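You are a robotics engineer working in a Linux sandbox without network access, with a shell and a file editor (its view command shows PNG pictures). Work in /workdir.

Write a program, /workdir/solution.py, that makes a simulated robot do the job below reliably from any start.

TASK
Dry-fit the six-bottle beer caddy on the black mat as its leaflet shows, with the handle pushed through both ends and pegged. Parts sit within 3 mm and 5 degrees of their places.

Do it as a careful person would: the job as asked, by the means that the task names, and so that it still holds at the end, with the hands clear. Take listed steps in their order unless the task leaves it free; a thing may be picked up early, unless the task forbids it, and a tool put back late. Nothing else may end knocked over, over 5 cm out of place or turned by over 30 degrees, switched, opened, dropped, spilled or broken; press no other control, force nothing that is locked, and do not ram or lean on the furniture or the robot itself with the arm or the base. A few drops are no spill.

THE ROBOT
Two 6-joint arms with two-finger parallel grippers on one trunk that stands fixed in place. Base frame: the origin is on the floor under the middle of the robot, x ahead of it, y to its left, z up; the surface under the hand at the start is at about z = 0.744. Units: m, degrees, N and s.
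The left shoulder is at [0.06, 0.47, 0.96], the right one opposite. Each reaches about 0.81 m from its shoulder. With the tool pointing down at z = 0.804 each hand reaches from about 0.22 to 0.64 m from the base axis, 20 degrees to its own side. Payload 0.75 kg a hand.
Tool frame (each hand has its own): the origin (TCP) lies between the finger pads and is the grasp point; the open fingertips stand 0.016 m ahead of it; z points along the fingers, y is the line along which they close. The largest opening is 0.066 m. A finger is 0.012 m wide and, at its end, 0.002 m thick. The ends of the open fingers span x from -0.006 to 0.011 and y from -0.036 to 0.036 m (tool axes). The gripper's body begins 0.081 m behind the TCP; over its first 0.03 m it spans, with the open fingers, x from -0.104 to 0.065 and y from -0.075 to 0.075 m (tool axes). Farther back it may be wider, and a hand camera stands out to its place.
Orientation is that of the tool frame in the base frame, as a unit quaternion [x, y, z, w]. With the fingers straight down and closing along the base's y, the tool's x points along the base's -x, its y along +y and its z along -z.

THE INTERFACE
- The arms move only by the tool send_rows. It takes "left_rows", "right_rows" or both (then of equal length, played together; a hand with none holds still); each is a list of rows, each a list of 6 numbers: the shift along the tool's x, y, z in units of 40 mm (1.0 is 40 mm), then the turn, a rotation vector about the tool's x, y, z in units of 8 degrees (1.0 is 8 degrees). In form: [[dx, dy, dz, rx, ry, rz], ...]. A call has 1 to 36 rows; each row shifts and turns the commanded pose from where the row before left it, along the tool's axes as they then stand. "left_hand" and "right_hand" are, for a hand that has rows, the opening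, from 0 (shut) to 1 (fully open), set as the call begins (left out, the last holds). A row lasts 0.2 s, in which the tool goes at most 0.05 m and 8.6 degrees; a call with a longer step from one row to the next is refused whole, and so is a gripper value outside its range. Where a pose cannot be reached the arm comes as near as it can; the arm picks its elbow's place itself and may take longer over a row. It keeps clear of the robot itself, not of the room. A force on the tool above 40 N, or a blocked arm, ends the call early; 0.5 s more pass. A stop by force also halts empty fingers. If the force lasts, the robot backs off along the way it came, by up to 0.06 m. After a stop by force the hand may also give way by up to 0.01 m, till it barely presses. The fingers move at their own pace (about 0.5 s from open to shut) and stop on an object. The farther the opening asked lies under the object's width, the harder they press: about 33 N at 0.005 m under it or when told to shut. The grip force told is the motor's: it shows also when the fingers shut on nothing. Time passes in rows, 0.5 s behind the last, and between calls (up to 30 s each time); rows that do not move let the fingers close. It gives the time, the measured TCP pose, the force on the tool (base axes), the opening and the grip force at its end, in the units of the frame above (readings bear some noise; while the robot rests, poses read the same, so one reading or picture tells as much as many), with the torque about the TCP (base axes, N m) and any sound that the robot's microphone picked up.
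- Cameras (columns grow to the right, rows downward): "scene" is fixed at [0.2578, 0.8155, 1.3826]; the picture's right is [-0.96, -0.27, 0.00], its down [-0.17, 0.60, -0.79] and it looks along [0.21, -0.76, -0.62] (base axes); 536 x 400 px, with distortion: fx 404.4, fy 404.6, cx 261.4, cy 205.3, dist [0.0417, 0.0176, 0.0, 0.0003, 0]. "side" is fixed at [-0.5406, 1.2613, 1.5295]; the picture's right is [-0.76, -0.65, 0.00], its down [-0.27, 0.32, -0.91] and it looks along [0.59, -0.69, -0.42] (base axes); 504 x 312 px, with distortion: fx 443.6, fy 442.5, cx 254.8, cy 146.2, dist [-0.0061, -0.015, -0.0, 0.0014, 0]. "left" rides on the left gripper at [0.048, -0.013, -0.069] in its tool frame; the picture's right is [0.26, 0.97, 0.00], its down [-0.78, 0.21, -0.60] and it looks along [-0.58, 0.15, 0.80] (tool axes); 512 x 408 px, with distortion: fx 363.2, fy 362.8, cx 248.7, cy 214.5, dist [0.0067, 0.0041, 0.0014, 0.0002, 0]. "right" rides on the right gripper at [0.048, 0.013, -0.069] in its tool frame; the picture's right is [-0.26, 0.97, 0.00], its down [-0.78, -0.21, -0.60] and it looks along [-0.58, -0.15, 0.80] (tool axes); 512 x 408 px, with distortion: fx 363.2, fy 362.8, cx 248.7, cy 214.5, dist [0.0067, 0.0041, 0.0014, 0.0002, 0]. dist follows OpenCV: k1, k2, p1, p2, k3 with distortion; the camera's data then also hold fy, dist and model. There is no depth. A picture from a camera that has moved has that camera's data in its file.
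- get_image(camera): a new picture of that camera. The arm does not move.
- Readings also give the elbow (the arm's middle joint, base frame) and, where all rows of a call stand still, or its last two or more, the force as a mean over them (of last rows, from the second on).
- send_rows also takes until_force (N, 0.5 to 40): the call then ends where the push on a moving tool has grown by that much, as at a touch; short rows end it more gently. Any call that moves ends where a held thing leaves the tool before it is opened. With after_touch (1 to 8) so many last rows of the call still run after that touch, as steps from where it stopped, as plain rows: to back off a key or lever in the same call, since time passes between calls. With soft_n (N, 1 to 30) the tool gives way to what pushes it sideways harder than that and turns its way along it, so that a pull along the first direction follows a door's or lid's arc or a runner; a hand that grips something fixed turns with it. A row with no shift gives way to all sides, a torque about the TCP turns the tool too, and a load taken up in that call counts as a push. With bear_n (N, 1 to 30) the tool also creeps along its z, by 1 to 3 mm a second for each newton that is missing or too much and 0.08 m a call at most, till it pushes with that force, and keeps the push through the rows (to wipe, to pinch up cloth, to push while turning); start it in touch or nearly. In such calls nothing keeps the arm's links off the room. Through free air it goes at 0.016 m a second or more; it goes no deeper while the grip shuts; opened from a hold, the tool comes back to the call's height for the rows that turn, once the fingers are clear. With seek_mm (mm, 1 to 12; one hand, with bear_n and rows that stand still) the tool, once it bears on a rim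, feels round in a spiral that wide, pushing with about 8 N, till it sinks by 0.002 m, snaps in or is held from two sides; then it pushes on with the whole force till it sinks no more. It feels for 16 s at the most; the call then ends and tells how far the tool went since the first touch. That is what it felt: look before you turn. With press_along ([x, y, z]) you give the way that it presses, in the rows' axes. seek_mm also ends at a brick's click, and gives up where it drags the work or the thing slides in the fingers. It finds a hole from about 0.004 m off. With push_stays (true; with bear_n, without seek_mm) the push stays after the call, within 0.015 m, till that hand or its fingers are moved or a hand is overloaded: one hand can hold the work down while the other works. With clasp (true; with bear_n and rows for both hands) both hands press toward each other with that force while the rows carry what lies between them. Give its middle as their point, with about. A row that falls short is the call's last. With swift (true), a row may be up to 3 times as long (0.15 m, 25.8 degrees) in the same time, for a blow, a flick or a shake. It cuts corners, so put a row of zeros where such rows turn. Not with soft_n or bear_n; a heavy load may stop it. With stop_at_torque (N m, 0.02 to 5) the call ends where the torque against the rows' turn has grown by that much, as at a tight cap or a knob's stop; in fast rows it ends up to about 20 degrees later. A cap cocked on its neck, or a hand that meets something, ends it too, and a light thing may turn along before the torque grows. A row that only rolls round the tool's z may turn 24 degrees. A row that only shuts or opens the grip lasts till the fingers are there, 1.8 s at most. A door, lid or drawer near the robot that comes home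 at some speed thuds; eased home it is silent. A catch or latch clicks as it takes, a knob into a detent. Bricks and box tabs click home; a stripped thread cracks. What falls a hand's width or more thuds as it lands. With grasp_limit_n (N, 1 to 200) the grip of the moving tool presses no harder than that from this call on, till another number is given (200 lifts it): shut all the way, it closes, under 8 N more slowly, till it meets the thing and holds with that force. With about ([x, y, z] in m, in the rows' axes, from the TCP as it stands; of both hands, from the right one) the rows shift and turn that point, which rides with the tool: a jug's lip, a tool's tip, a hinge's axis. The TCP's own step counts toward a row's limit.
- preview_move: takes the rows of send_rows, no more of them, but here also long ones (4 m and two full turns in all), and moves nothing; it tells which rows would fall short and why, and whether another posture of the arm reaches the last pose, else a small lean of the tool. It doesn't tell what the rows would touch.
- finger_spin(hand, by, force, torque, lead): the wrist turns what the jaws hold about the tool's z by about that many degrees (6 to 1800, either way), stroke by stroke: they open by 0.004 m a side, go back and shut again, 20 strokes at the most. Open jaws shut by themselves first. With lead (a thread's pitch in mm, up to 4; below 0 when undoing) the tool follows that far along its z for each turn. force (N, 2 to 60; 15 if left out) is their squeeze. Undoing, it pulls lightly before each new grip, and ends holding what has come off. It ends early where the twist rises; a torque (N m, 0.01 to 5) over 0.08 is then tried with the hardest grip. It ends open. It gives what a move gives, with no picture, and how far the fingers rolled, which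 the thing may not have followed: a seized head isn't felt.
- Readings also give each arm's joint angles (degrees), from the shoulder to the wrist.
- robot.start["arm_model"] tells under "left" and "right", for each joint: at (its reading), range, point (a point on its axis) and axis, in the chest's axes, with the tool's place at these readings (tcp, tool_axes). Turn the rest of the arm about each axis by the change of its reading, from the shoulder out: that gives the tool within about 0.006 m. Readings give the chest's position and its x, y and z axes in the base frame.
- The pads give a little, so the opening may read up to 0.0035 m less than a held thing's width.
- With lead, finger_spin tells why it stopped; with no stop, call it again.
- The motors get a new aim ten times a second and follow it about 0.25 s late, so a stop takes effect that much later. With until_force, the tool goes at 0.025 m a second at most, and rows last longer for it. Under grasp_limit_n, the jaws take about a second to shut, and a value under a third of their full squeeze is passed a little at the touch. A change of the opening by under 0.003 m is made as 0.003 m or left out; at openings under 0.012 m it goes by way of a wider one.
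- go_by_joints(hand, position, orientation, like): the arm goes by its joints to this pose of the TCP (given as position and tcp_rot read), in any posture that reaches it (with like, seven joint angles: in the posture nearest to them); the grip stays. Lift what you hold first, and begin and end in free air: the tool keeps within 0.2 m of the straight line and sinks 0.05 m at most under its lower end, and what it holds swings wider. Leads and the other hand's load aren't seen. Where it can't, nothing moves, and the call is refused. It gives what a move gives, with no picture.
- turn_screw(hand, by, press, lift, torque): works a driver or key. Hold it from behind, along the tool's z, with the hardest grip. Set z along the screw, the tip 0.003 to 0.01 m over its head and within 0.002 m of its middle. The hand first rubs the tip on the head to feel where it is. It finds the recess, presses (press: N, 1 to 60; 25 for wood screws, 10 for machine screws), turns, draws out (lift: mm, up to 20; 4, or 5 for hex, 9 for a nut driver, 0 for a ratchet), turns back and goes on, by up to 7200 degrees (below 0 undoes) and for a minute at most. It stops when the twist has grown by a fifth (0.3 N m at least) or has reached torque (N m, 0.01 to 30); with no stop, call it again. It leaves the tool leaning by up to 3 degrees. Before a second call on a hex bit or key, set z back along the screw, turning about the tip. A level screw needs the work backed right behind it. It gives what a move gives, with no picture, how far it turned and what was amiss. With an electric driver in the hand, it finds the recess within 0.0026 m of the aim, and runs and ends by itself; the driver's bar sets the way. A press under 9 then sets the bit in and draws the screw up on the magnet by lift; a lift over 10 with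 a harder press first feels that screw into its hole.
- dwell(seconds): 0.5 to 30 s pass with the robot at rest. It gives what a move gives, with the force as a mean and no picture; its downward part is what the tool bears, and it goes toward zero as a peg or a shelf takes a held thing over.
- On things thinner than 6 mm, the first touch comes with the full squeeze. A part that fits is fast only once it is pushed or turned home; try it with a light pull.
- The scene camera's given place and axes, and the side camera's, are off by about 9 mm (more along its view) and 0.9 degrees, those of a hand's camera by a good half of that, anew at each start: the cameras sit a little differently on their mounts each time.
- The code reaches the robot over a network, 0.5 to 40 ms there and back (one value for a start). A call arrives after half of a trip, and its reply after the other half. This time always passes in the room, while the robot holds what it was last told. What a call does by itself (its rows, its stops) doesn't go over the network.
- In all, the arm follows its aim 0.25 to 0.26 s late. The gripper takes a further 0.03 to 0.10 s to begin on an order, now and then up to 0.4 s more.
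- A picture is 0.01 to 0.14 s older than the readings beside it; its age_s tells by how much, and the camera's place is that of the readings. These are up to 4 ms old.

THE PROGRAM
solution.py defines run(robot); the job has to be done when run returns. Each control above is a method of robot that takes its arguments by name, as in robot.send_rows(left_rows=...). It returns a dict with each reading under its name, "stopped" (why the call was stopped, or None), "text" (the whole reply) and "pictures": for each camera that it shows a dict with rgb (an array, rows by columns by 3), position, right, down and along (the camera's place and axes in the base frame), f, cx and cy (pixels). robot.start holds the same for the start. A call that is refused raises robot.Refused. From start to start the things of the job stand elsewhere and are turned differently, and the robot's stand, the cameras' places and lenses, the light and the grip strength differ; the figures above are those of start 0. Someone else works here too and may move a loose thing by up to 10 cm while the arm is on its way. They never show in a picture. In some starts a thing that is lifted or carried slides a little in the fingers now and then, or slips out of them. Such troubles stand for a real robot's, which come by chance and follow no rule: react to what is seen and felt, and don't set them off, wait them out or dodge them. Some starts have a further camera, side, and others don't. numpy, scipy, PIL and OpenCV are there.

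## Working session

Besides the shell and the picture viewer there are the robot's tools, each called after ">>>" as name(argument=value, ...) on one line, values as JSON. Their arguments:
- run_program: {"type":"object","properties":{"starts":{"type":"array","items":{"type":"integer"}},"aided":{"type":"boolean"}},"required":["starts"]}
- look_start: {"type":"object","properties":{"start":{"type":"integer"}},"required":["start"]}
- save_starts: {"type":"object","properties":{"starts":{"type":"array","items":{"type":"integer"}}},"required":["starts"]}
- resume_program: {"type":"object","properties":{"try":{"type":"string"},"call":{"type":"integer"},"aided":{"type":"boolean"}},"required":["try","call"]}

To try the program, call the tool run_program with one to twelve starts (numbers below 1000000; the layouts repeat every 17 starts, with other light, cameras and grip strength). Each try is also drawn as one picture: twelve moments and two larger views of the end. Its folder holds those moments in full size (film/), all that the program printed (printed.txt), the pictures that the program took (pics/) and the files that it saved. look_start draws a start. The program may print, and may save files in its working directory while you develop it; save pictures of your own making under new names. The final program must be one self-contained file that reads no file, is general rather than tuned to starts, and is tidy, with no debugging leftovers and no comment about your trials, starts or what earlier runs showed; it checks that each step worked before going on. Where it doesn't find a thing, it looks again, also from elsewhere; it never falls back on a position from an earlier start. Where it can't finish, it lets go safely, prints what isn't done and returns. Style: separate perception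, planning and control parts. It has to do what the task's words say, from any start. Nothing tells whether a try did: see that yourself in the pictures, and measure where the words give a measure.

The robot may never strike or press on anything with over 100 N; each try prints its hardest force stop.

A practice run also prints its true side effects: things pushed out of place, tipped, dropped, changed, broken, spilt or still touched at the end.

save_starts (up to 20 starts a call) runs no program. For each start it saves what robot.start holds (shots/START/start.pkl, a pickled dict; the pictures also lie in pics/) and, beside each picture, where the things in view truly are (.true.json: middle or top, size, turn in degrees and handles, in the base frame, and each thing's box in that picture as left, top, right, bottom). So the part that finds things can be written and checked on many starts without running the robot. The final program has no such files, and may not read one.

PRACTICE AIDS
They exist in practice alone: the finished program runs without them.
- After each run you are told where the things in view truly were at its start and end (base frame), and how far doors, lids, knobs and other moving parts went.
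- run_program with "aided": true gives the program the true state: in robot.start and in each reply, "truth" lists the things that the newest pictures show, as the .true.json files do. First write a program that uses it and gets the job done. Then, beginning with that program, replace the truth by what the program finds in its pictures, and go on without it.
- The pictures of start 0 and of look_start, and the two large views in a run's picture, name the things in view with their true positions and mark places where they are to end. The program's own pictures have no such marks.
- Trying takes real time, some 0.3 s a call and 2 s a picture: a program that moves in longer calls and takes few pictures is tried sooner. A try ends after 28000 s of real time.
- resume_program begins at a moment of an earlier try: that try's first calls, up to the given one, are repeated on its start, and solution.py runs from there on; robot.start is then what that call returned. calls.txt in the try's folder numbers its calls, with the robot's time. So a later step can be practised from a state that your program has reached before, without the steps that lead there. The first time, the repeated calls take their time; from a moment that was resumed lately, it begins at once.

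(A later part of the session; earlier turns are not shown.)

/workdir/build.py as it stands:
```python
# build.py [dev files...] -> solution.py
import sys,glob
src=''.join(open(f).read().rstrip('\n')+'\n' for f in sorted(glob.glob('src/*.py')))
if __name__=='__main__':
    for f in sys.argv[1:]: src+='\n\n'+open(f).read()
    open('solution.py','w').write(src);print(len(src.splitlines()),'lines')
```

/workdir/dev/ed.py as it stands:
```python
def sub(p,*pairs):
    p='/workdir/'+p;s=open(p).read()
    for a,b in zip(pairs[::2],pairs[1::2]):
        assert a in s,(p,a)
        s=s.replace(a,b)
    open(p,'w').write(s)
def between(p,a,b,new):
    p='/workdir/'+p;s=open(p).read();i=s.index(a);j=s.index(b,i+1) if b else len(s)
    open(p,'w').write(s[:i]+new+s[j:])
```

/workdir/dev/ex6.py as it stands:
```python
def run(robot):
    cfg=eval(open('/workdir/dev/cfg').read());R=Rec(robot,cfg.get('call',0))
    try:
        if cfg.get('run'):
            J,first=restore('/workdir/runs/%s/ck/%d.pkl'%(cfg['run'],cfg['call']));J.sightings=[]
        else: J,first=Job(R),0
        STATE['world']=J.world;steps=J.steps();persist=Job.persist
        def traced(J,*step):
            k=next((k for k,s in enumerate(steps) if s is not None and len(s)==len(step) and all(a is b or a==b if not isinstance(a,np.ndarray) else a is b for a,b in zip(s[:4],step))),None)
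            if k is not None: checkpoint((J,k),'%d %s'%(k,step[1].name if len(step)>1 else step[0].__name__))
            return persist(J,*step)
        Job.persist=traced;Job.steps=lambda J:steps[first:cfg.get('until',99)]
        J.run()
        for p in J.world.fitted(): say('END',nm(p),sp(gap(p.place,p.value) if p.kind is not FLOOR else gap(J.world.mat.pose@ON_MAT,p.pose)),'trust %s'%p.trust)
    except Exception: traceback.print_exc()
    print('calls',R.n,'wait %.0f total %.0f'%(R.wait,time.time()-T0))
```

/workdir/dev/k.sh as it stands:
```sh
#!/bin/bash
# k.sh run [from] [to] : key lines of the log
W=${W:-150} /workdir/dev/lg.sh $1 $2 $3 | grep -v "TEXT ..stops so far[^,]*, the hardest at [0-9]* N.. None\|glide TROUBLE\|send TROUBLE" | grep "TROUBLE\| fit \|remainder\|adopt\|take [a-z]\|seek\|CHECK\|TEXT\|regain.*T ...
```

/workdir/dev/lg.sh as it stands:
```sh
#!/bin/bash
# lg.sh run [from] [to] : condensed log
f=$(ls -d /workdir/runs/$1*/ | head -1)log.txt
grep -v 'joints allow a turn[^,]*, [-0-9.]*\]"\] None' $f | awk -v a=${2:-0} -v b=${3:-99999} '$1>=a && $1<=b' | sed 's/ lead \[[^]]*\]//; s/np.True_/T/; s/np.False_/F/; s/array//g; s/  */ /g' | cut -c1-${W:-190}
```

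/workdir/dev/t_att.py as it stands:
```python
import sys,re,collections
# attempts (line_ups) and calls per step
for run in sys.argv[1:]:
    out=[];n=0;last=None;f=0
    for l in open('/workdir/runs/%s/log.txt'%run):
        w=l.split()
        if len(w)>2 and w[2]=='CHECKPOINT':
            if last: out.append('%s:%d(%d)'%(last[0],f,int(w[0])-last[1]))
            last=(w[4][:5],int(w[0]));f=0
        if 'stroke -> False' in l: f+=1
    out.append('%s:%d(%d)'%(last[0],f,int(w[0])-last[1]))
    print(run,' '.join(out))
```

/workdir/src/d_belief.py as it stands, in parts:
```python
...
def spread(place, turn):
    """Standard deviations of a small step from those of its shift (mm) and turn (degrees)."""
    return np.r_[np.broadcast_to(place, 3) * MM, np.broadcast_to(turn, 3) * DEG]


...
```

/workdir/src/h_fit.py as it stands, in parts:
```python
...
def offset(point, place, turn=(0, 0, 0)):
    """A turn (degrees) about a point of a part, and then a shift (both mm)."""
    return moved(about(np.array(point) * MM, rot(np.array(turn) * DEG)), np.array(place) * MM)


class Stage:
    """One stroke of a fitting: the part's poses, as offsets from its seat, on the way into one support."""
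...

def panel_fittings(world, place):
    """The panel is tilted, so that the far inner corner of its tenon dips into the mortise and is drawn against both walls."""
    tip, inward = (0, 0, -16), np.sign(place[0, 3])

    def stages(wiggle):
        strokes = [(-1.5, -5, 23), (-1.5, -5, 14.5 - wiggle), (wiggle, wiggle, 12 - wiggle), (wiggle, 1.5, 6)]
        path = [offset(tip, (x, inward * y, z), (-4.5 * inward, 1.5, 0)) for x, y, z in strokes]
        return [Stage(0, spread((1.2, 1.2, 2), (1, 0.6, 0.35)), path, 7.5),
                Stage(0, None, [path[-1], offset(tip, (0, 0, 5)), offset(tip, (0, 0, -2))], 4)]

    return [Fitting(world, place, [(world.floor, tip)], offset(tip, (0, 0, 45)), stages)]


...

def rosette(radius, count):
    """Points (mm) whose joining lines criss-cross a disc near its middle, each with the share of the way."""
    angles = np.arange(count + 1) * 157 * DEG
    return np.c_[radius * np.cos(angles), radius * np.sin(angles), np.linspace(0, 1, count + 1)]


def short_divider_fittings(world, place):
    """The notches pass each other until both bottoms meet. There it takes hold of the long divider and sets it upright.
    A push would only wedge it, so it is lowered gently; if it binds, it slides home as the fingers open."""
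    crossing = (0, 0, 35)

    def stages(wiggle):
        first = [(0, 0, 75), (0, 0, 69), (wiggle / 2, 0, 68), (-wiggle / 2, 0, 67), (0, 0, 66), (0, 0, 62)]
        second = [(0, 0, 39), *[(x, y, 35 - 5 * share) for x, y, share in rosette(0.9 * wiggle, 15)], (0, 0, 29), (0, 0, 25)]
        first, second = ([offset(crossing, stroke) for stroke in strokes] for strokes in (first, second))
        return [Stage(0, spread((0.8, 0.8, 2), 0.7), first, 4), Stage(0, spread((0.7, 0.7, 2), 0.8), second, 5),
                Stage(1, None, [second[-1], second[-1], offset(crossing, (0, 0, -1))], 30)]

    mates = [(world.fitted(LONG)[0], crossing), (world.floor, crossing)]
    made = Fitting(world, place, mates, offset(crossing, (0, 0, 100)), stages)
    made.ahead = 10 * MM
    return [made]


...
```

>>> run_program(starts=[179,183,175,186,187,188])

```text
start 179: the program ran to its end; ended at 279 s after 155 calls; force stops 0; side effects: none; picture: runs/056_start179/film.png
truly, at the start (base frame, m): caddy floor middle [0.552, -0.002, 0.751], turned -90.0 degrees; end panel middle [0.505, -0.332, 0.874], turned 0.0 degrees; pale slat middle [0.419, 0.395, 0.763], turned 0.0 degrees; red slat middle [0.419, 0.226, 0.763], turned 0.0 degrees; pale slat middle [0.419, 0.311, 0.763], turned 0.0 degrees; top rail middle [0.35, -0.002, 0.757], turned -90.0 degrees; short divider middle [0.505, -0.207, 0.781], turned 0.0 degrees; handle peg middle [0.584, 0.298, 0.772], turned 129.0 degrees; end panel middle [0.505, -0.396, 0.874], turned 0.0 degrees; pale slat middle [0.419, 0.353, 0.763], turned 0.0 degrees; red slat middle [0.481, 0.159, 0.754], turned 180.0 degrees; pale slat middle [0.419, 0.269, 0.763], turned 0.0 degrees; top rail middle [0.412,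 -0.002, 0.757], turned -90.0 degrees; short divider middle [0.505, -0.267, 0.781], turned 0.0 degrees; handle peg middle [0.265, 0.201, 0.766], turned -52.0 degrees; long divider middle [0.335, -0.293, 0.786], turned -90.0 degrees
truly, at the end (base frame, m): caddy floor middle [0.552, -0.002, 0.751], turned -94.0 degrees; end panel middle [0.545, -0.114, 0.872], turned -4.0 degrees; pale slat middle [0.419, 0.395, 0.763], turned 0.0 degrees; red slat middle [0.419, 0.226, 0.763], turned 0.0 degrees; pale slat middle [0.419, 0.311, 0.763], turned 0.0 degrees; top rail middle [0.35, -0.002, 0.757], turned -90.0 degrees; short divider middle [0.505, -0.207, 0.781], turned 0.0 degrees; handle peg middle [0.584, 0.298, 0.772], turned 129.0 degrees; end panel middle [0.559, 0.11, 0.872], turned 177.0 degrees; pale slat middle [0.419, 0.353, 0.763], turned 0.0 degrees; red slat middle [0.481, 0.159, 0.754], turned 180.0 degrees; pale slat middle [0.419, 0.269, 0.763], turned 0.0 degrees; top rail middle [0.412, -0.002, 0.757], turned -90.0 degrees; short divider middle [0.505, -0.267, 0.781], turned 0.0 degrees; handle peg middle [0.265, 0.201, 0.766], turned -52.0 degrees; long divider middle [0.335, -0.293, 0.786], turned -90.0 degrees
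Not done: one long divider is not fitted; one short divider is not fitted; one short divider is not fitted; one red slat is not fitted; one red slat is not fitted; one pale slat is not fitted; one pale slat is not fitted; one pale slat is not fitted; one pale slat is not fitted; one top rail is not fitted; one top rail is not fitted; one handle is not fitted; one peg is not fitted; one peg is not fitted; one end panel sits 4.4 mm and 2.3 degrees off
calls 155 wait 125 total 209

start 183: the program ran to its end; ended at 281 s after 169 calls; force stops 0; side effects: none; picture: runs/056_start183/film.png
truly, at the start (base frame, m): caddy floor middle [0.547, -0.004, 0.751], turned -94.0 degrees; end panel middle [0.505, -0.332, 0.874], turned 0.0 degrees; pale slat middle [0.539, 0.438, 0.748], turned -17.0 degrees; red slat middle [0.417, 0.227, 0.763], turned 0.0 degrees; pale slat middle [0.419, 0.311, 0.763], turned 0.0 degrees; top rail middle [0.35, -0.002, 0.757], turned -90.0 degrees; short divider middle [0.505, -0.207, 0.781], turned 0.0 degrees; handle peg middle [0.58, 0.33, 0.77], turned -52.0 degrees; end panel middle [0.505, -0.396, 0.874], turned 0.0 degrees; pale slat middle [0.419, 0.353, 0.763], turned 0.0 degrees; red slat middle [0.419, 0.185, 0.763], turned 0.0 degrees; pale slat middle [0.419, 0.269, 0.763], turned 0.0 degrees; top rail middle [0.402, 0.003, 0.757], turned -88.0 degrees; short divider middle [0.505, -0.267, 0.781], turned 0.0 degrees; handle peg middle [0.59, 0.212, 0.772], turned -90.0 degrees; long divider middle [0.335, -0.293, 0.786], turned -90.0 degrees
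truly, at the end (base frame, m): caddy floor middle [0.552, -0.003, 0.751], turned -94.0 degrees; end panel middle [0.545, -0.115, 0.872], turned -4.0 degrees; pale slat middle [0.539, 0.438, 0.748], turned -17.0 degrees; red slat middle [0.417, 0.227, 0.763], turned 0.0 degrees; pale slat middle [0.419, 0.311, 0.763], turned 0.0 degrees; top rail middle [0.35, -0.002, 0.757], turned -90.0 degrees; short divider middle [0.505, -0.207, 0.781], turned 0.0 degrees; handle peg middle [0.58, 0.33, 0.77], turned -52.0 degrees; end panel middle [0.559, 0.109, 0.872], turned 176.0 degrees; pale slat middle [0.419, 0.353, 0.763], turned 0.0 degrees; red slat middle [0.419, 0.185, 0.763], turned 0.0 degrees; pale slat middle [0.419, 0.269, 0.763], turned 0.0 degrees; top rail middle [0.402, 0.003, 0.757], turned -88.0 degrees; short divider middle [0.505, -0.267, 0.781], turned 0.0 degrees; handle peg middle [0.59, 0.212, 0.772], turned -90.0 degrees; long divider middle [0.335, -0.293, 0.786], turned -90.0 degrees
Trouble: the end panel does not go in
Trouble: the end panel does not go in
Not done: one long divider is not fitted; one short divider is not fitted; one short divider is not fitted; one red slat is not fitted; one red slat is not fitted; one pale slat is not fitted; one pale slat is not fitted; one pale slat is not fitted; one pale slat is not fitted; one top rail is not fitted; one top rail is not fitted; one handle is not fitted; one peg is not fitted; one peg is not fitted
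calls 169 wait 139 total 239

start 175: the program ran to its end; ended at 234 s after 120 calls; force stops 0; side effects: none; picture: runs/056_start175/film.png
truly, at the start (base frame, m): caddy floor middle [0.551, 0.001, 0.751], turned -87.0 degrees; end panel middle [0.505, -0.332, 0.874], turned 0.0 degrees; pale slat middle [0.643, 0.366, 0.753], turned -91.0 degrees; red slat middle [0.419, 0.227, 0.763], turned 0.0 degrees; pale slat middle [0.419, 0.311, 0.763], turned 0.0 degrees; top rail middle [0.35, -0.002, 0.757], turned -90.0 degrees; short divider middle [0.505, -0.207, 0.781], turned 0.0 degrees; handle peg middle [0.569, 0.306, 0.77], turned -54.0 degrees; end panel middle [0.505, -0.395, 0.874], turned 0.0 degrees; pale slat middle [0.419, 0.353, 0.763], turned 0.0 degrees; red slat middle [0.419, 0.185, 0.763], turned 0.0 degrees; pale slat middle [0.419, 0.269, 0.763], turned 0.0 degrees; top rail middle [0.412, -0.002, 0.757], turned -90.0 degrees; short divider middle [0.505, -0.267, 0.781], turned 0.0 degrees; handle peg middle [0.545, 0.386, 0.77], turned -36.0 degrees; long divider middle [0.335, -0.292, 0.786], turned -90.0 degrees
truly, at the end (base frame, m): caddy floor middle [0.551, -0.002, 0.751], turned -94.0 degrees; end panel middle [0.544, -0.114, 0.872], turned -4.0 degrees; pale slat middle [0.643, 0.366, 0.753], turned -91.0 degrees; red slat middle [0.419, 0.227, 0.763], turned 0.0 degrees; pale slat middle [0.419, 0.311, 0.763], turned 0.0 degrees; top rail middle [0.35, -0.002, 0.757], turned -90.0 degrees; short divider middle [0.505, -0.207, 0.781], turned 0.0 degrees; handle peg middle [0.569, 0.306, 0.77], turned -54.0 degrees; end panel middle [0.559, 0.11, 0.872], turned 176.0 degrees; pale slat middle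 [0.419, 0.353, 0.763], turned 0.0 degrees; red slat middle [0.419, 0.185, 0.763], turned 0.0 degrees; pale slat middle [0.419, 0.269, 0.763], turned 0.0 degrees; top rail middle [0.412, -0.002, 0.757], turned -90.0 degrees; short divider middle [0.505, -0.267, 0.781], turned 0.0 degrees; handle peg middle [0.545, 0.386, 0.77], turned -36.0 degrees; long divider middle [0.335, -0.292, 0.786], turned -90.0 degrees
Not done: one long divider is not fitted; one short divider is not fitted; one short divider is not fitted; one red slat is not fitted; one red slat is not fitted; one pale slat is not fitted; one pale slat is not fitted; one pale slat is not fitted; one pale slat is not fitted; one top rail is not fitted; one top rail is not fitted; one handle is not fitted; one peg is not fitted; one peg is not fitted
calls 120 wait 108 total 197

start 186: the program ran to its end; ended at 470 s after 316 calls; force stops 0; side effects: none; picture: runs/056_start186/film.png
truly, at the start (base frame, m): caddy floor middle [0.552, -0.002, 0.751], turned -90.0 degrees; end panel middle [0.505, -0.332, 0.874], turned 0.0 degrees; pale slat middle [0.419, 0.395, 0.763], turned 0.0 degrees; red slat middle [0.419, 0.226, 0.763], turned 0.0 degrees; pale slat middle [0.419, 0.311, 0.763], turned 0.0 degrees; top rail middle [0.35, -0.002, 0.757], turned -90.0 degrees; short divider middle [0.505, -0.207, 0.781], turned 0.0 degrees; handle peg middle [0.571, 0.341, 0.77], turned 0.0 degrees; end panel middle [0.505, -0.396, 0.874], turned 0.0 degrees; pale slat middle [0.419, 0.353, 0.763], turned 0.0 degrees; red slat middle [0.419, 0.185, 0.763], turned 0.0 degrees; pale slat middle [0.419, 0.269, 0.763], turned 0.0 degrees; top rail middle [0.412, -0.002, 0.757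], turned -90.0 degrees; short divider middle [0.505, -0.267, 0.781], turned 0.0 degrees; handle peg middle [0.653, 0.21, 0.766], turned 96.0 degrees; long divider middle [0.335, -0.293, 0.786], turned -90.0 degrees
truly, at the end (base frame, m): caddy floor middle [0.551, -0.003, 0.751], turned -94.0 degrees; end panel middle [0.545, -0.115, 0.872], turned -4.0 degrees; pale slat middle [0.419, 0.395, 0.763], turned 0.0 degrees; red slat middle [0.419, 0.226, 0.763], turned 0.0 degrees; pale slat middle [0.419, 0.311, 0.763], turned 0.0 degrees; top rail middle [0.35, -0.002, 0.757], turned -90.0 degrees; short divider middle [0.505, -0.207, 0.781], turned 0.0 degrees; handle peg middle [0.571, 0.341, 0.77], turned 0.0 degrees; end panel middle [0.558, 0.109, 0.872], turned 176.0 degrees; pale slat middle [0.419, 0.353, 0.763], turned 0.0 degrees; red slat middle [0.419, 0.185, 0.763], turned 0.0 degrees; pale slat middle [0.419, 0.269, 0.763], turned 0.0 degrees; top rail middle [0.412, -0.002, 0.757], turned -90.0 degrees; short divider middle [0.505, -0.267, 0.781], turned 0.0 degrees; handle peg middle [0.653, 0.21, 0.766], turned 96.0 degrees; long divider middle [0.335, -0.293, 0.786], turned -90.0 degrees
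Trouble: the end panel does not go in
Trouble: the end panel does not go in
Trouble: the end panel does not go in
Trouble: the end panel does not go in
Trouble: the end panel does not go in
Not done: one long divider is not fitted; one short divider is not fitted; one short divider is not fitted; one red slat is not fitted; one red slat is not fitted; one pale slat is not fitted; one pale slat is not fitted; one pale slat is not fitted; one pale slat is not fitted; one top rail is not fitted; one top rail is not fitted; one handle is not fitted; one peg is not fitted; one peg is not fitted
calls 316 wait 253 total 378

start 187: the program ran to its end; ended at 228 s after 120 calls; force stops 0; side effects: none; picture: runs/056_start187/film.png
truly, at the start (base frame, m): caddy floor middle [0.552, -0.002, 0.751], turned -90.0 degrees; end panel middle [0.505, -0.332, 0.874], turned 0.0 degrees; pale slat middle [0.419, 0.395, 0.763], turned 0.0 degrees; red slat middle [0.419, 0.226, 0.763], turned 0.0 degrees; pale slat middle [0.419, 0.311, 0.763], turned 0.0 degrees; top rail middle [0.35, -0.002, 0.757], turned -90.0 degrees; short divider middle [0.505, -0.207, 0.781], turned 0.0 degrees; handle peg middle [0.581, 0.373, 0.77], turned -92.0 degrees; end panel middle [0.505, -0.396, 0.874], turned 0.0 degrees; pale slat middle [0.413, 0.436, 0.753], turned -4.0 degrees; red slat middle [0.419, 0.185, 0.763], turned 0.0 degrees; pale slat middle [0.419, 0.269, 0.763], turned 0.0 degrees; top rail middle [0.412, -0.002, 0.757], turned -90.0 degrees; short divider middle [0.505, -0.267, 0.781], turned 0.0 degrees; handle peg middle [0.586, 0.175, 0.77], turned 101.0 degrees; long divider middle [0.335, -0.293, 0.786], turned -90.0 degrees
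truly, at the end (base frame, m): caddy floor middle [0.551, -0.004, 0.751], turned -94.0 degrees; end panel middle [0.543, -0.115, 0.872], turned -4.0 degrees; pale slat middle [0.419, 0.395, 0.763], turned 0.0 degrees; red slat middle [0.419, 0.226, 0.763], turned 0.0 degrees; pale slat middle [0.419, 0.311, 0.763], turned 0.0 degrees; top rail middle [0.35, -0.002, 0.757], turned -90.0 degrees; short divider middle [0.505, -0.207, 0.781], turned 0.0 degrees; handle peg middle [0.581, 0.373, 0.77], turned -92.0 degrees; end panel middle [0.558, 0.108, 0.872], turned 176.0 degrees; pale slat middle [0.413, 0.436, 0.753], turned -4.0 degrees; red slat middle [0.419, 0.185, 0.763], turned 0.0 degrees; pale slat middle [0.419, 0.269, 0.763], turned 0.0 degrees; top rail middle [0.412, -0.002, 0.757], turned -90.0 degrees; short divider middle [0.505, -0.267, 0.781], turned 0.0 degrees; handle peg middle [0.586, 0.175, 0.77], turned 101.0 degrees; long divider middle [0.335, -0.293, 0.786], turned -90.0 degrees
Not done: one long divider is not fitted; one short divider is not fitted; one short divider is not fitted; one red slat is not fitted; one red slat is not fitted; one pale slat is not fitted; one pale slat is not fitted; one pale slat is not fitted; one pale slat is not fitted; one top rail is not fitted; one top rail is not fitted; one handle is not fitted; one peg is not fitted; one peg is not fitted
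calls 120 wait 106 total 200

start 188: the program ran to its end; ended at 366 s after 190 calls; force stops 0; side effects: none; picture: runs/056_start188/film.png
truly, at the start (base frame, m): caddy floor middle [0.552, -0.002, 0.751], turned -90.0 degrees; end panel middle [0.505, -0.332, 0.874], turned 0.0 degrees; pale slat middle [0.419, 0.395, 0.763], turned 0.0 degrees; red slat middle [0.419, 0.226, 0.763], turned 0.0 degrees; pale slat middle [0.419, 0.311, 0.763], turned 0.0 degrees; top rail middle [0.354, -0.009, 0.757], turned -90.0 degrees; short divider middle [0.505, -0.207, 0.781], turned 0.0 degrees; handle peg middle [0.552, 0.271, 0.77], turned 124.0 degrees; end panel middle [0.505, -0.396, 0.874], turned 0.0 degrees; pale slat middle [0.419, 0.353, 0.763], turned 0.0 degrees; red slat middle [0.419, 0.185, 0.763], turned 0.0 degrees; pale slat middle [0.647, 0.291, 0.753], turned -90.0 degrees; top rail middle [0.412, -0.002, 0.757], turned -90.0 degrees; short divider middle [0.505, -0.267, 0.781], turned 0.0 degrees; handle peg middle [0.576, 0.362, 0.77], turned -61.0 degrees; long divider middle [0.335, -0.293, 0.786], turned -90.0 degrees
truly, at the end (base frame, m): caddy floor middle [0.552, -0.002, 0.751], turned -93.0 degrees; end panel middle [0.545, -0.113, 0.872], turned -3.0 degrees; pale slat middle [0.419, 0.395, 0.763], turned 0.0 degrees; red slat middle [0.419, 0.226, 0.763], turned 0.0 degrees; pale slat middle [0.419, 0.311, 0.763], turned 0.0 degrees; top rail middle [0.354, -0.009, 0.757], turned -90.0 degrees; short divider middle [0.505, -0.207, 0.781], turned 0.0 degrees; handle peg middle [0.552, 0.271, 0.77], turned 124.0 degrees; end panel middle [0.558, 0.11, 0.872], turned 177.0 degrees; pale slat middle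 [0.419, 0.353, 0.763], turned 0.0 degrees; red slat middle [0.419, 0.185, 0.763], turned 0.0 degrees; pale slat middle [0.647, 0.291, 0.753], turned -90.0 degrees; top rail middle [0.412, -0.002, 0.757], turned -90.0 degrees; short divider middle [0.505, -0.267, 0.781], turned 0.0 degrees; handle peg middle [0.576, 0.362, 0.77], turned -61.0 degrees; long divider middle [0.335, -0.293, 0.786], turned -90.0 degrees
Trouble: the end panel does not go in
Not done: one long divider is not fitted; one short divider is not fitted; one short divider is not fitted; one red slat is not fitted; one red slat is not fitted; one pale slat is not fitted; one pale slat is not fitted; one pale slat is not fitted; one pale slat is not fitted; one top rail is not fitted; one top rail is not fitted; one handle is not fitted; one peg is not fitted; one peg is not fitted
calls 190 wait 168 total 294
```

```bash
cd /workdir && python3 dev/t_att.py $(ls runs | grep ^056); for r in $(ls runs | grep ^056); do echo $r; W=170 dev/k.sh $r | grep "rem\|fit\|TROU"; done
```

```text
056_start175 surve:0(13) set_f:0(36) end:0(24) end:1(47)
056_start179 surve:0(11) set_f:0(86) end:0(21) end:0(37)
056_start183 surve:0(15) set_f:0(48) end:8(72) end:0(34)
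056_start186 surve:0(14) set_f:0(62) end:16(146) end:7(94)
056_start187 surve:0(15) set_f:0(33) end:0(25) end:1(47)
056_start188 surve:0(20) set_f:0(78) end:4(49) end:1(43)
056_start175
56 fit end_panel0 f0.0 right c[ -0. 0. 159.] tilt 75 head -4 q[ 52. 38. 91. -100. 55. -52.] cost 1.0
67 rem 4.0 a 3.1 off [-1.7 -2.6 3.7 -1.3 0. 0.2]
70 rem 2.2 a 0.5 off [ 0.2 -0.4 2.2 -0.2 0. -0.2]
73 fit -> (([-0.1, -0.3, -0.1, 0.1, 0.2, -0.3]), 'floor', ([-1. , -1.6, 0.6, 0.2, 0.1, -3.7]))
90 fit end_panel1 f0.0 left c[ 15. -0. 130.] tilt 75 head -4 q[ 51. 40. 96. -112. 50. -42.] cost 1.1
100 rem 11.4 a 5.3 off [-0.9 5.3 10.8 2.7 0.8 -0.1]
112 rem 5.3 a 3.6 off [-2.6 2.3 4.9 1.4 1.1 -0.3]
115 rem 2.3 a 0.2 off [ 0.1 -0. 2.3 -0.4 0.1 -0.1]
118 fit -> (([ 0.3, 0. , 0.1, -0.2, 0. , -0.1]), 'floor', ([-0.1, -1.7, 0.2, 0.2, 0.1, -3.7]))
056_start179
104 fit end_panel0 f0.0 right c[ 0. 0. 159.] tilt 75 head -4 q[ 52. 38. 93. -101. 55. -51.] cost 0.9
112 rem 5.2 a 3.7 off [-2.6 -2.7 4.9 -1.1 0.9 0.2]
115 rem 2.4 a 1.6 off [ 0.3 -1.4 2.4 -0.7 0.4 0.3]
118 fit -> (([ 0.2, -0.8, -0.3, 0.1, -0.1, 0.1]), 'floor', ([-1.3, 0.6, 0.9, -0.1, 0. , -3.5]))
136 fit end_panel1 f0.0 left c[ -1. -0. 130.] tilt 75 head -4 q[ 50. 42. 91. -112. 48. -44.] cost 1.0
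147 rem 5.0 a 2.9 off [-1.7 2.4 4.7 1.1 0.4 0. ]
150 rem 2.5 a 0.3 off [ 0.1 -0.3 2.5 -0.3 -0.1 0.1]
153 fit -> (([ 0. , 0.6, -0.1, 0.1, -0. , 0.1]), 'floor', ([-0.9, 0.2, 0.8, -0. , -0. , -3.4]))
056_start183
71 fit end_panel0 f0.0 right c[ 0. -0. 159.] tilt 75 head -4 q[ 53. 38. 91. -99. 55. -53.] cost 1.0
78 rem 10.5 a 5.9 off [-1.4 -5.8 10. -2.7 0.1 0.1]
83 rem 10.7 a 5.8 off [-1.9 -5.5 10.1 -2.8 0.8 1. ]
88 rem 10.8 a 4.8 off [-2.5 -4.4 10.3 -2.1 0.7 0.7]
93 rem 11.2 a 4.9 off [-2.9 -4.3 10.7 -2. 0.9 0.3]
96 fit TROUBLE the end panel does not go in
97 fit end_panel0 f0.0 right c[ 1. 0. 159.] tilt 83 head -4 q[ 53. 41. 92. -108. 62. -43.] cost 0.9
103 rem 10.3 a 4.5 off [-1.7 -4.3 9.9 -2.5 0.2 0.7]
108 rem 10.7 a 4.4 off [-2.1 -4.2 10.2 -2. 0.5 0.6]
113 rem 10.8 a 6.0 off [-2.7 -5.5 10.1 -2.8 0.7 0.3]
118 rem 10.7 a 5.6 off [-3.1 -4.8 10.1 -2.5 0.7 0.5]
121 fit TROUBLE the end panel does not go in
122 fit end_panel0 f0.0 right c[ 0. -0. 158.] tilt 89 head -4 q[ 54. 44. 91. -114. 68. -38.] cost 0.9
129 rem 4.6 a 3.4 off [-2.5 -2.5 4.3 -1.2 0.3 0. ]
132 rem 2.1 a 0.5 off [-0.3 -0.4 2.1 0.2 0.3 -0.1]
135 fit -> (([-0. , -0.6, 0.2, -0.2, -0.1, 0.1]), 'floor', ([ 0.2, -0.5, 1.3, 0.3, 0.1, -3.5]))
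152 fit end_panel1 f0.0 left c[ -0. -0. 129.] tilt 75 head -4 q[ 49. 41. 94. -113. 48. -43.] cost 0.9
161 rem 3.8 a 3.8 off [-2.9 2. 3.5 0.9 1.5 -0.2]
164 rem 2.4 a 0.4 off [-0.4 0.2 2.4 -0.1 0. -0.1]
167 fit -> (([-0.3, 0.8, 0.3, -0.1, 0.2, -0.2]), 'floor', ([ 0.4, -1.3, 1.1, 0.4, 0.1, -3.5]))
056_start186
84 fit end_panel0 f0.0 right c[ 0. 0. 160.] tilt 75 head -3 q[ 53. 38. 93. -101. 55. -50.] cost 0.9
94 rem 10.5 a 3.5 off [-1.8 -3.3 10.1 -2.2 -0.2 0.4]
101 rem 11.1 a 6.5 off [-1.2 -6.4 10.4 -2.9 0.4 1.3]
106 rem 11.0 a 5.6 off [-1.6 -5.5 10.4 -2.6 0.5 0.8]
111 rem 11.0 a 5.0 off [-2.1 -4.8 10.5 -2.2 0.6 0.7]
114 fit TROUBLE the end panel does not go in
115 fit end_panel0 f0.0 right c[ 0. 0. 161.] tilt 83 head -3 q[ 53. 40. 94. -110. 61. -41.] cost 0.9
121 rem 10.5 a 3.4 off [-1.8 -3.2 10.1 -2.3 0.1 -0.2]
128 rem 10.9 a 3.0 off [-2.6 -2.2 10.6 -1.8 0.3 0.1]
136 rem 11.2 a 3.4 off [-3.5 -1.1 10.9 -1.8 0.6 -0.1]
144 rem 11.6 a 3.9 off [-4. -0.9 11.4 -1.3 0.7 -0.1]
146 fit TROUBLE the end panel does not go in
147 fit end_panel0 f0.0 right c[ -1. -0. 161.] tilt 88 head -3 q[ 53. 43. 94. -115. 66. -37.] cost 0.9
157 rem 10.7 a 2.9 off [-2.1 -2.7 10.3 -1.7 0.1 -0.1]
166 rem 11.0 a 3.6 off [-2.4 -3.3 10.6 -1.6 0.4 -0.1]
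174 rem 11.0 a 5.9 off [-1.9 -5.8 10.4 -2.2 0.6 0.6]
179 rem 10.2 a 4.0 off [-3. -3.1 9.8 -1.7 0.3 -0.1]
181 fit TROUBLE the end panel does not go in
182 fit end_panel0 f0.0 right c[ -0. -0. 161.] tilt 92 head -3 q[ 53. 45. 93. -118. 70. -35.] cost 0.9
188 rem 10.2 a 3.4 off [-1.5 -3.4 9.8 -2. 0.2 -0. ]
193 rem 10.2 a 3.8 off [-1.9 -3.7 9.8 -1.6 0.1 -0.1]
198 rem 10.2 a 4.5 off [-2.4 -4. 9.7 -2.3 0.2 -0.1]
203 rem 9.9 a 5.3 off [-2.9 -4.6 9.4 -2.7 -0.1 -0.2]
206 fit TROUBLE the end panel does not go in
207 fit end_panel0 f0.0 right c[ 1. -0. 162.] tilt 96 head -3 q[ 53. 47. 93. -120. 73. -33.] cost 0.9
216 rem 4.4 a 2.7 off [-1.3 -2.3 4.1 -1.4 0.1 0.1]
219 rem 2.4 a 0.6 off [ 0.5 0. 2.4 -0.3 -0.3 -0.1]
222 fit -> (([ 0.5, -0.2, -0.2, 0.2, 0.1, -0. ]), 'floor', ([-0.1, -1.6, 0.8, 0. , 0.1, -3.7]))
244 fit end_panel1 f0.0 left c[ 0. 0. 130.] tilt 67 head -3 q[ 50. 38. 93. -100. 43. -54.] cost 0.9
257 rem 12.1 a 4.8 off [-1.1 5. 11.6 2.5 1.1 -0.4]
262 rem 12.3 a 5.7 off [-1.2 5.8 11.7 2.4 1.3 -0.3]
267 rem 11.9 a 4.6 off [-1.7 4.5 11.4 2.2 1.5 -0.7]
277 rem 13.0 a 5.8 off [-2.5 5.4 12.2 2.6 2. -0.3]
279 fit TROUBLE the end panel does not go in
280 fit end_panel1 f0.0 left c[ 0. -0. 129.] tilt 79 head -4 q[ 51. 42. 95. -117. 54. -37.] cost 0.9
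288 rem 12.6 a 5.3 off [-1.4 5.4 12. 2.3 1.3 -0.1]
294 rem 11.3 a 5.2 off [-1.7 5.2 10.8 2. 0.8 -0.4]
299 rem 11.1 a 4.2 off [-1.7 4.2 10.6 1.8 1. -0.2]
308 rem 6.0 a 4.3 off [-3.3 2.3 5.6 1.5 1.7 -0.1]
311 rem 2.4 a 1.4 off [ 0.9 1. 2.4 0.5 0.5 -0.2]
314 fit -> (([ 0.1, -0.1, 0. , 0.2, 0. , 0.2]), 'floor', ([ 1.1, -1.2, 0.4, 0. , -0.1, -3.6]))
056_start187
55 fit end_panel0 f0.0 right c[ 1. 0. 160.] tilt 75 head -4 q[ 53. 38. 91. -100. 55. -52.] cost 1.0
67 rem 4.6 a 3.4 off [-0.6 -3.3 4.3 -1.6 0.6 0.3]
70 rem 1.7 a 1.7 off [ 0.8 -1.4 1.7 -0.3 0.2 0. ]
73 fit -> (([ 0.2, -0.7, -0. , -0. , -0.1, -0.2]), 'floor', ([ 1.2, -1.7, 0.2, 0.1, -0.1, -3.9]))
92 fit end_panel1 f0.0 left c[ -1. -0. 130.] tilt 75 head -4 q[ 50. 41. 93. -112. 48. -43.] cost 0.9
103 rem 10.7 a 5.4 off [-4.5 2.5 10.2 1.6 2.7 -0.4]
110 rem 2.9 a 5.2 off [-4.7 1. 2.6 0.3 1.9 -0.3]
113 rem 4.1 a 1.1 off [ 0.1 1. 4.1 0.2 -0.6 0.2]
115 rem 2.8 a 1.0 off [ 0.3 1. 2.8 0. -0.1 0.4]
118 fit -> (([-0. , 0.4, 0.2, -0.3, 0.3, 0.4]), 'floor', ([ 0.8, -1.5, 0.3, 0.2, -0. , -4. ]))
056_start188
107 fit end_panel0 f0.0 right c[ 1. 0. 159.] tilt 75 head -3 q[ 52. 38. 91. -100. 54. -52.] cost 1.0
114 rem 10.9 a 4.3 off [-1. -4.5 10.5 -1.9 -0.2 0.3]
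119 rem 10.7 a 4.6 off [-1.7 -4.5 10.2 -2.3 -0.2 0.5]
124 rem 11.2 a 6.1 off [-2. -6. 10.6 -2.5 0.6 0.5]
131 rem 11.4 a 4.8 off [-2.3 -4.6 10.9 -1.7 0.8 0.5]
134 fit TROUBLE the end panel does not go in
135 fit end_panel0 f0.0 right c[ 1. 0. 160.] tilt 82 head -3 q[ 53. 41. 92. -108. 60. -44.] cost 0.9
141 rem 4.6 a 3.2 off [-1.6 -2.8 4.3 -1.4 0.3 0.1]
144 rem 2.2 a 0.8 off [ 0.6 -0.5 2.2 0.1 -0. 0.4]
147 fit -> (([ 0.5, -0.3, 0.1, -0.2, -0. , 0.3]), 'floor', ([-1.4, 0.1, 1.5, 0. , 0.3, -3.3]))
165 fit end_panel1 f0.0 left c[ -0. -0. 130.] tilt 75 head -3 q[ 49. 41. 93. -112. 49. -44.] cost 0.9
177 rem 10.4 a 3.9 off [-0.9 4. 9.9 2.2 0.7 -0.1]
182 rem 4.8 a 3.2 off [-1.9 2.6 4.5 1.2 0.8 -0.2]
185 rem 1.7 a 0.2 off [ 0. 0.3 1.7 -0.4 0.1 0.1]
188 fit -> (([-0.1, 0.2, -0.2, -0.1, 0.1, 0.2]), 'floor', ([-0.7, -0.6, 1. , 0.1, 0. , -3. ]))
```

```bash
cd /workdir && python3 - <<'E'
exec(open('dev/ed.py').read())
s=open('src/h_fit.py').read()
i=s.index('def rosette');j=s.index('def short_divider_fittings')
ros=s[i:j];s=s[:i]+s[j:]
s=s.replace('def panel_fittings',ros+'def panel_fittings')
open('src/h_fit.py','w').write(s)
between('src/h_fit.py','        strokes = [(-1.5, -5, 23)','                Stage(0, None, [path[-1], offset(tip, (0, 0, 5))','''        feeling = [(0.7 * x - 1.5 + 1.5 * share, y, 18 - 7 * share) for x, y, share in rosette(wiggle + 2, 15)]
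        strokes = [(-3, -2, 23), (-3, -2, 18), *feeling[1:], (0, 1.5, 6)]
        path = [offset(tip, (x, inward * y, z), (-4 * inward, 1.2, 0)) for x, y, z in strokes]
        return [Stage(0, spread((1.2, 1.2, 2), (1, 0.6, 0.35)), path, 7),
''')
E
python3 build.py dev/trace.py dev/ex6.py; grep -n "CHECKPOINT [23]" runs/056_*/log.txt runs/055_*/log.txt
```

```text
3625 lines
runs/056_start175/log.txt:84:  49   117 CHECKPOINT 2 end panel 49
runs/056_start175/log.txt:128:  73   143 CHECKPOINT 3 end panel 73
runs/056_start179/log.txt:133:  97   137 CHECKPOINT 2 end panel 97
runs/056_start179/log.txt:173: 118   158 CHECKPOINT 3 end panel 118
runs/056_start183/log.txt:106:  63   122 CHECKPOINT 2 end panel 63
runs/056_start183/log.txt:270: 135   202 CHECKPOINT 3 end panel 135
runs/056_start186/log.txt:116:  76   130 CHECKPOINT 2 end panel 76
runs/056_start186/log.txt:429: 222   284 CHECKPOINT 3 end panel 222
runs/056_start187/log.txt:88:  48   119 CHECKPOINT 2 end panel 48
runs/056_start187/log.txt:135:  73   145 CHECKPOINT 3 end panel 73
runs/056_start188/log.txt:159:  98   188 CHECKPOINT 2 end panel 98
runs/056_start188/log.txt:261: 147   245 CHECKPOINT 3 end panel 147
runs/055_start159/log.txt:124:  73   131 CHECKPOINT 2 end panel 73
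runs/055_start159/log.txt:165:  93   151 CHECKPOINT 3 end panel 93
runs/055_start174/log.txt:70:  42    67 CHECKPOINT 2 end panel 42
runs/055_start174/log.txt:110:  63    88 CHECKPOINT 3 end panel 63
runs/055_start175/log.txt:95:  64   102 CHECKPOINT 2 end panel 64
runs/055_start175/log.txt:197: 114   151 CHECKPOINT 3 end panel 114
runs/055_start178/log.txt:109:  80   103 CHECKPOINT 2 end panel 80
runs/055_start178/log.txt:149: 101   125 CHECKPOINT 3 end panel 101
runs/055_start179/log.txt:114:  78   117 CHECKPOINT 2 end panel 78
runs/055_start179/log.txt:154: 101   138 CHECKPOINT 3 end panel 101
runs/055_start183/log.txt:116:  79   102 CHECKPOINT 2 end panel 79
runs/055_start183/log.txt:156:  99   119 CHECKPOINT 3 end panel 99
```

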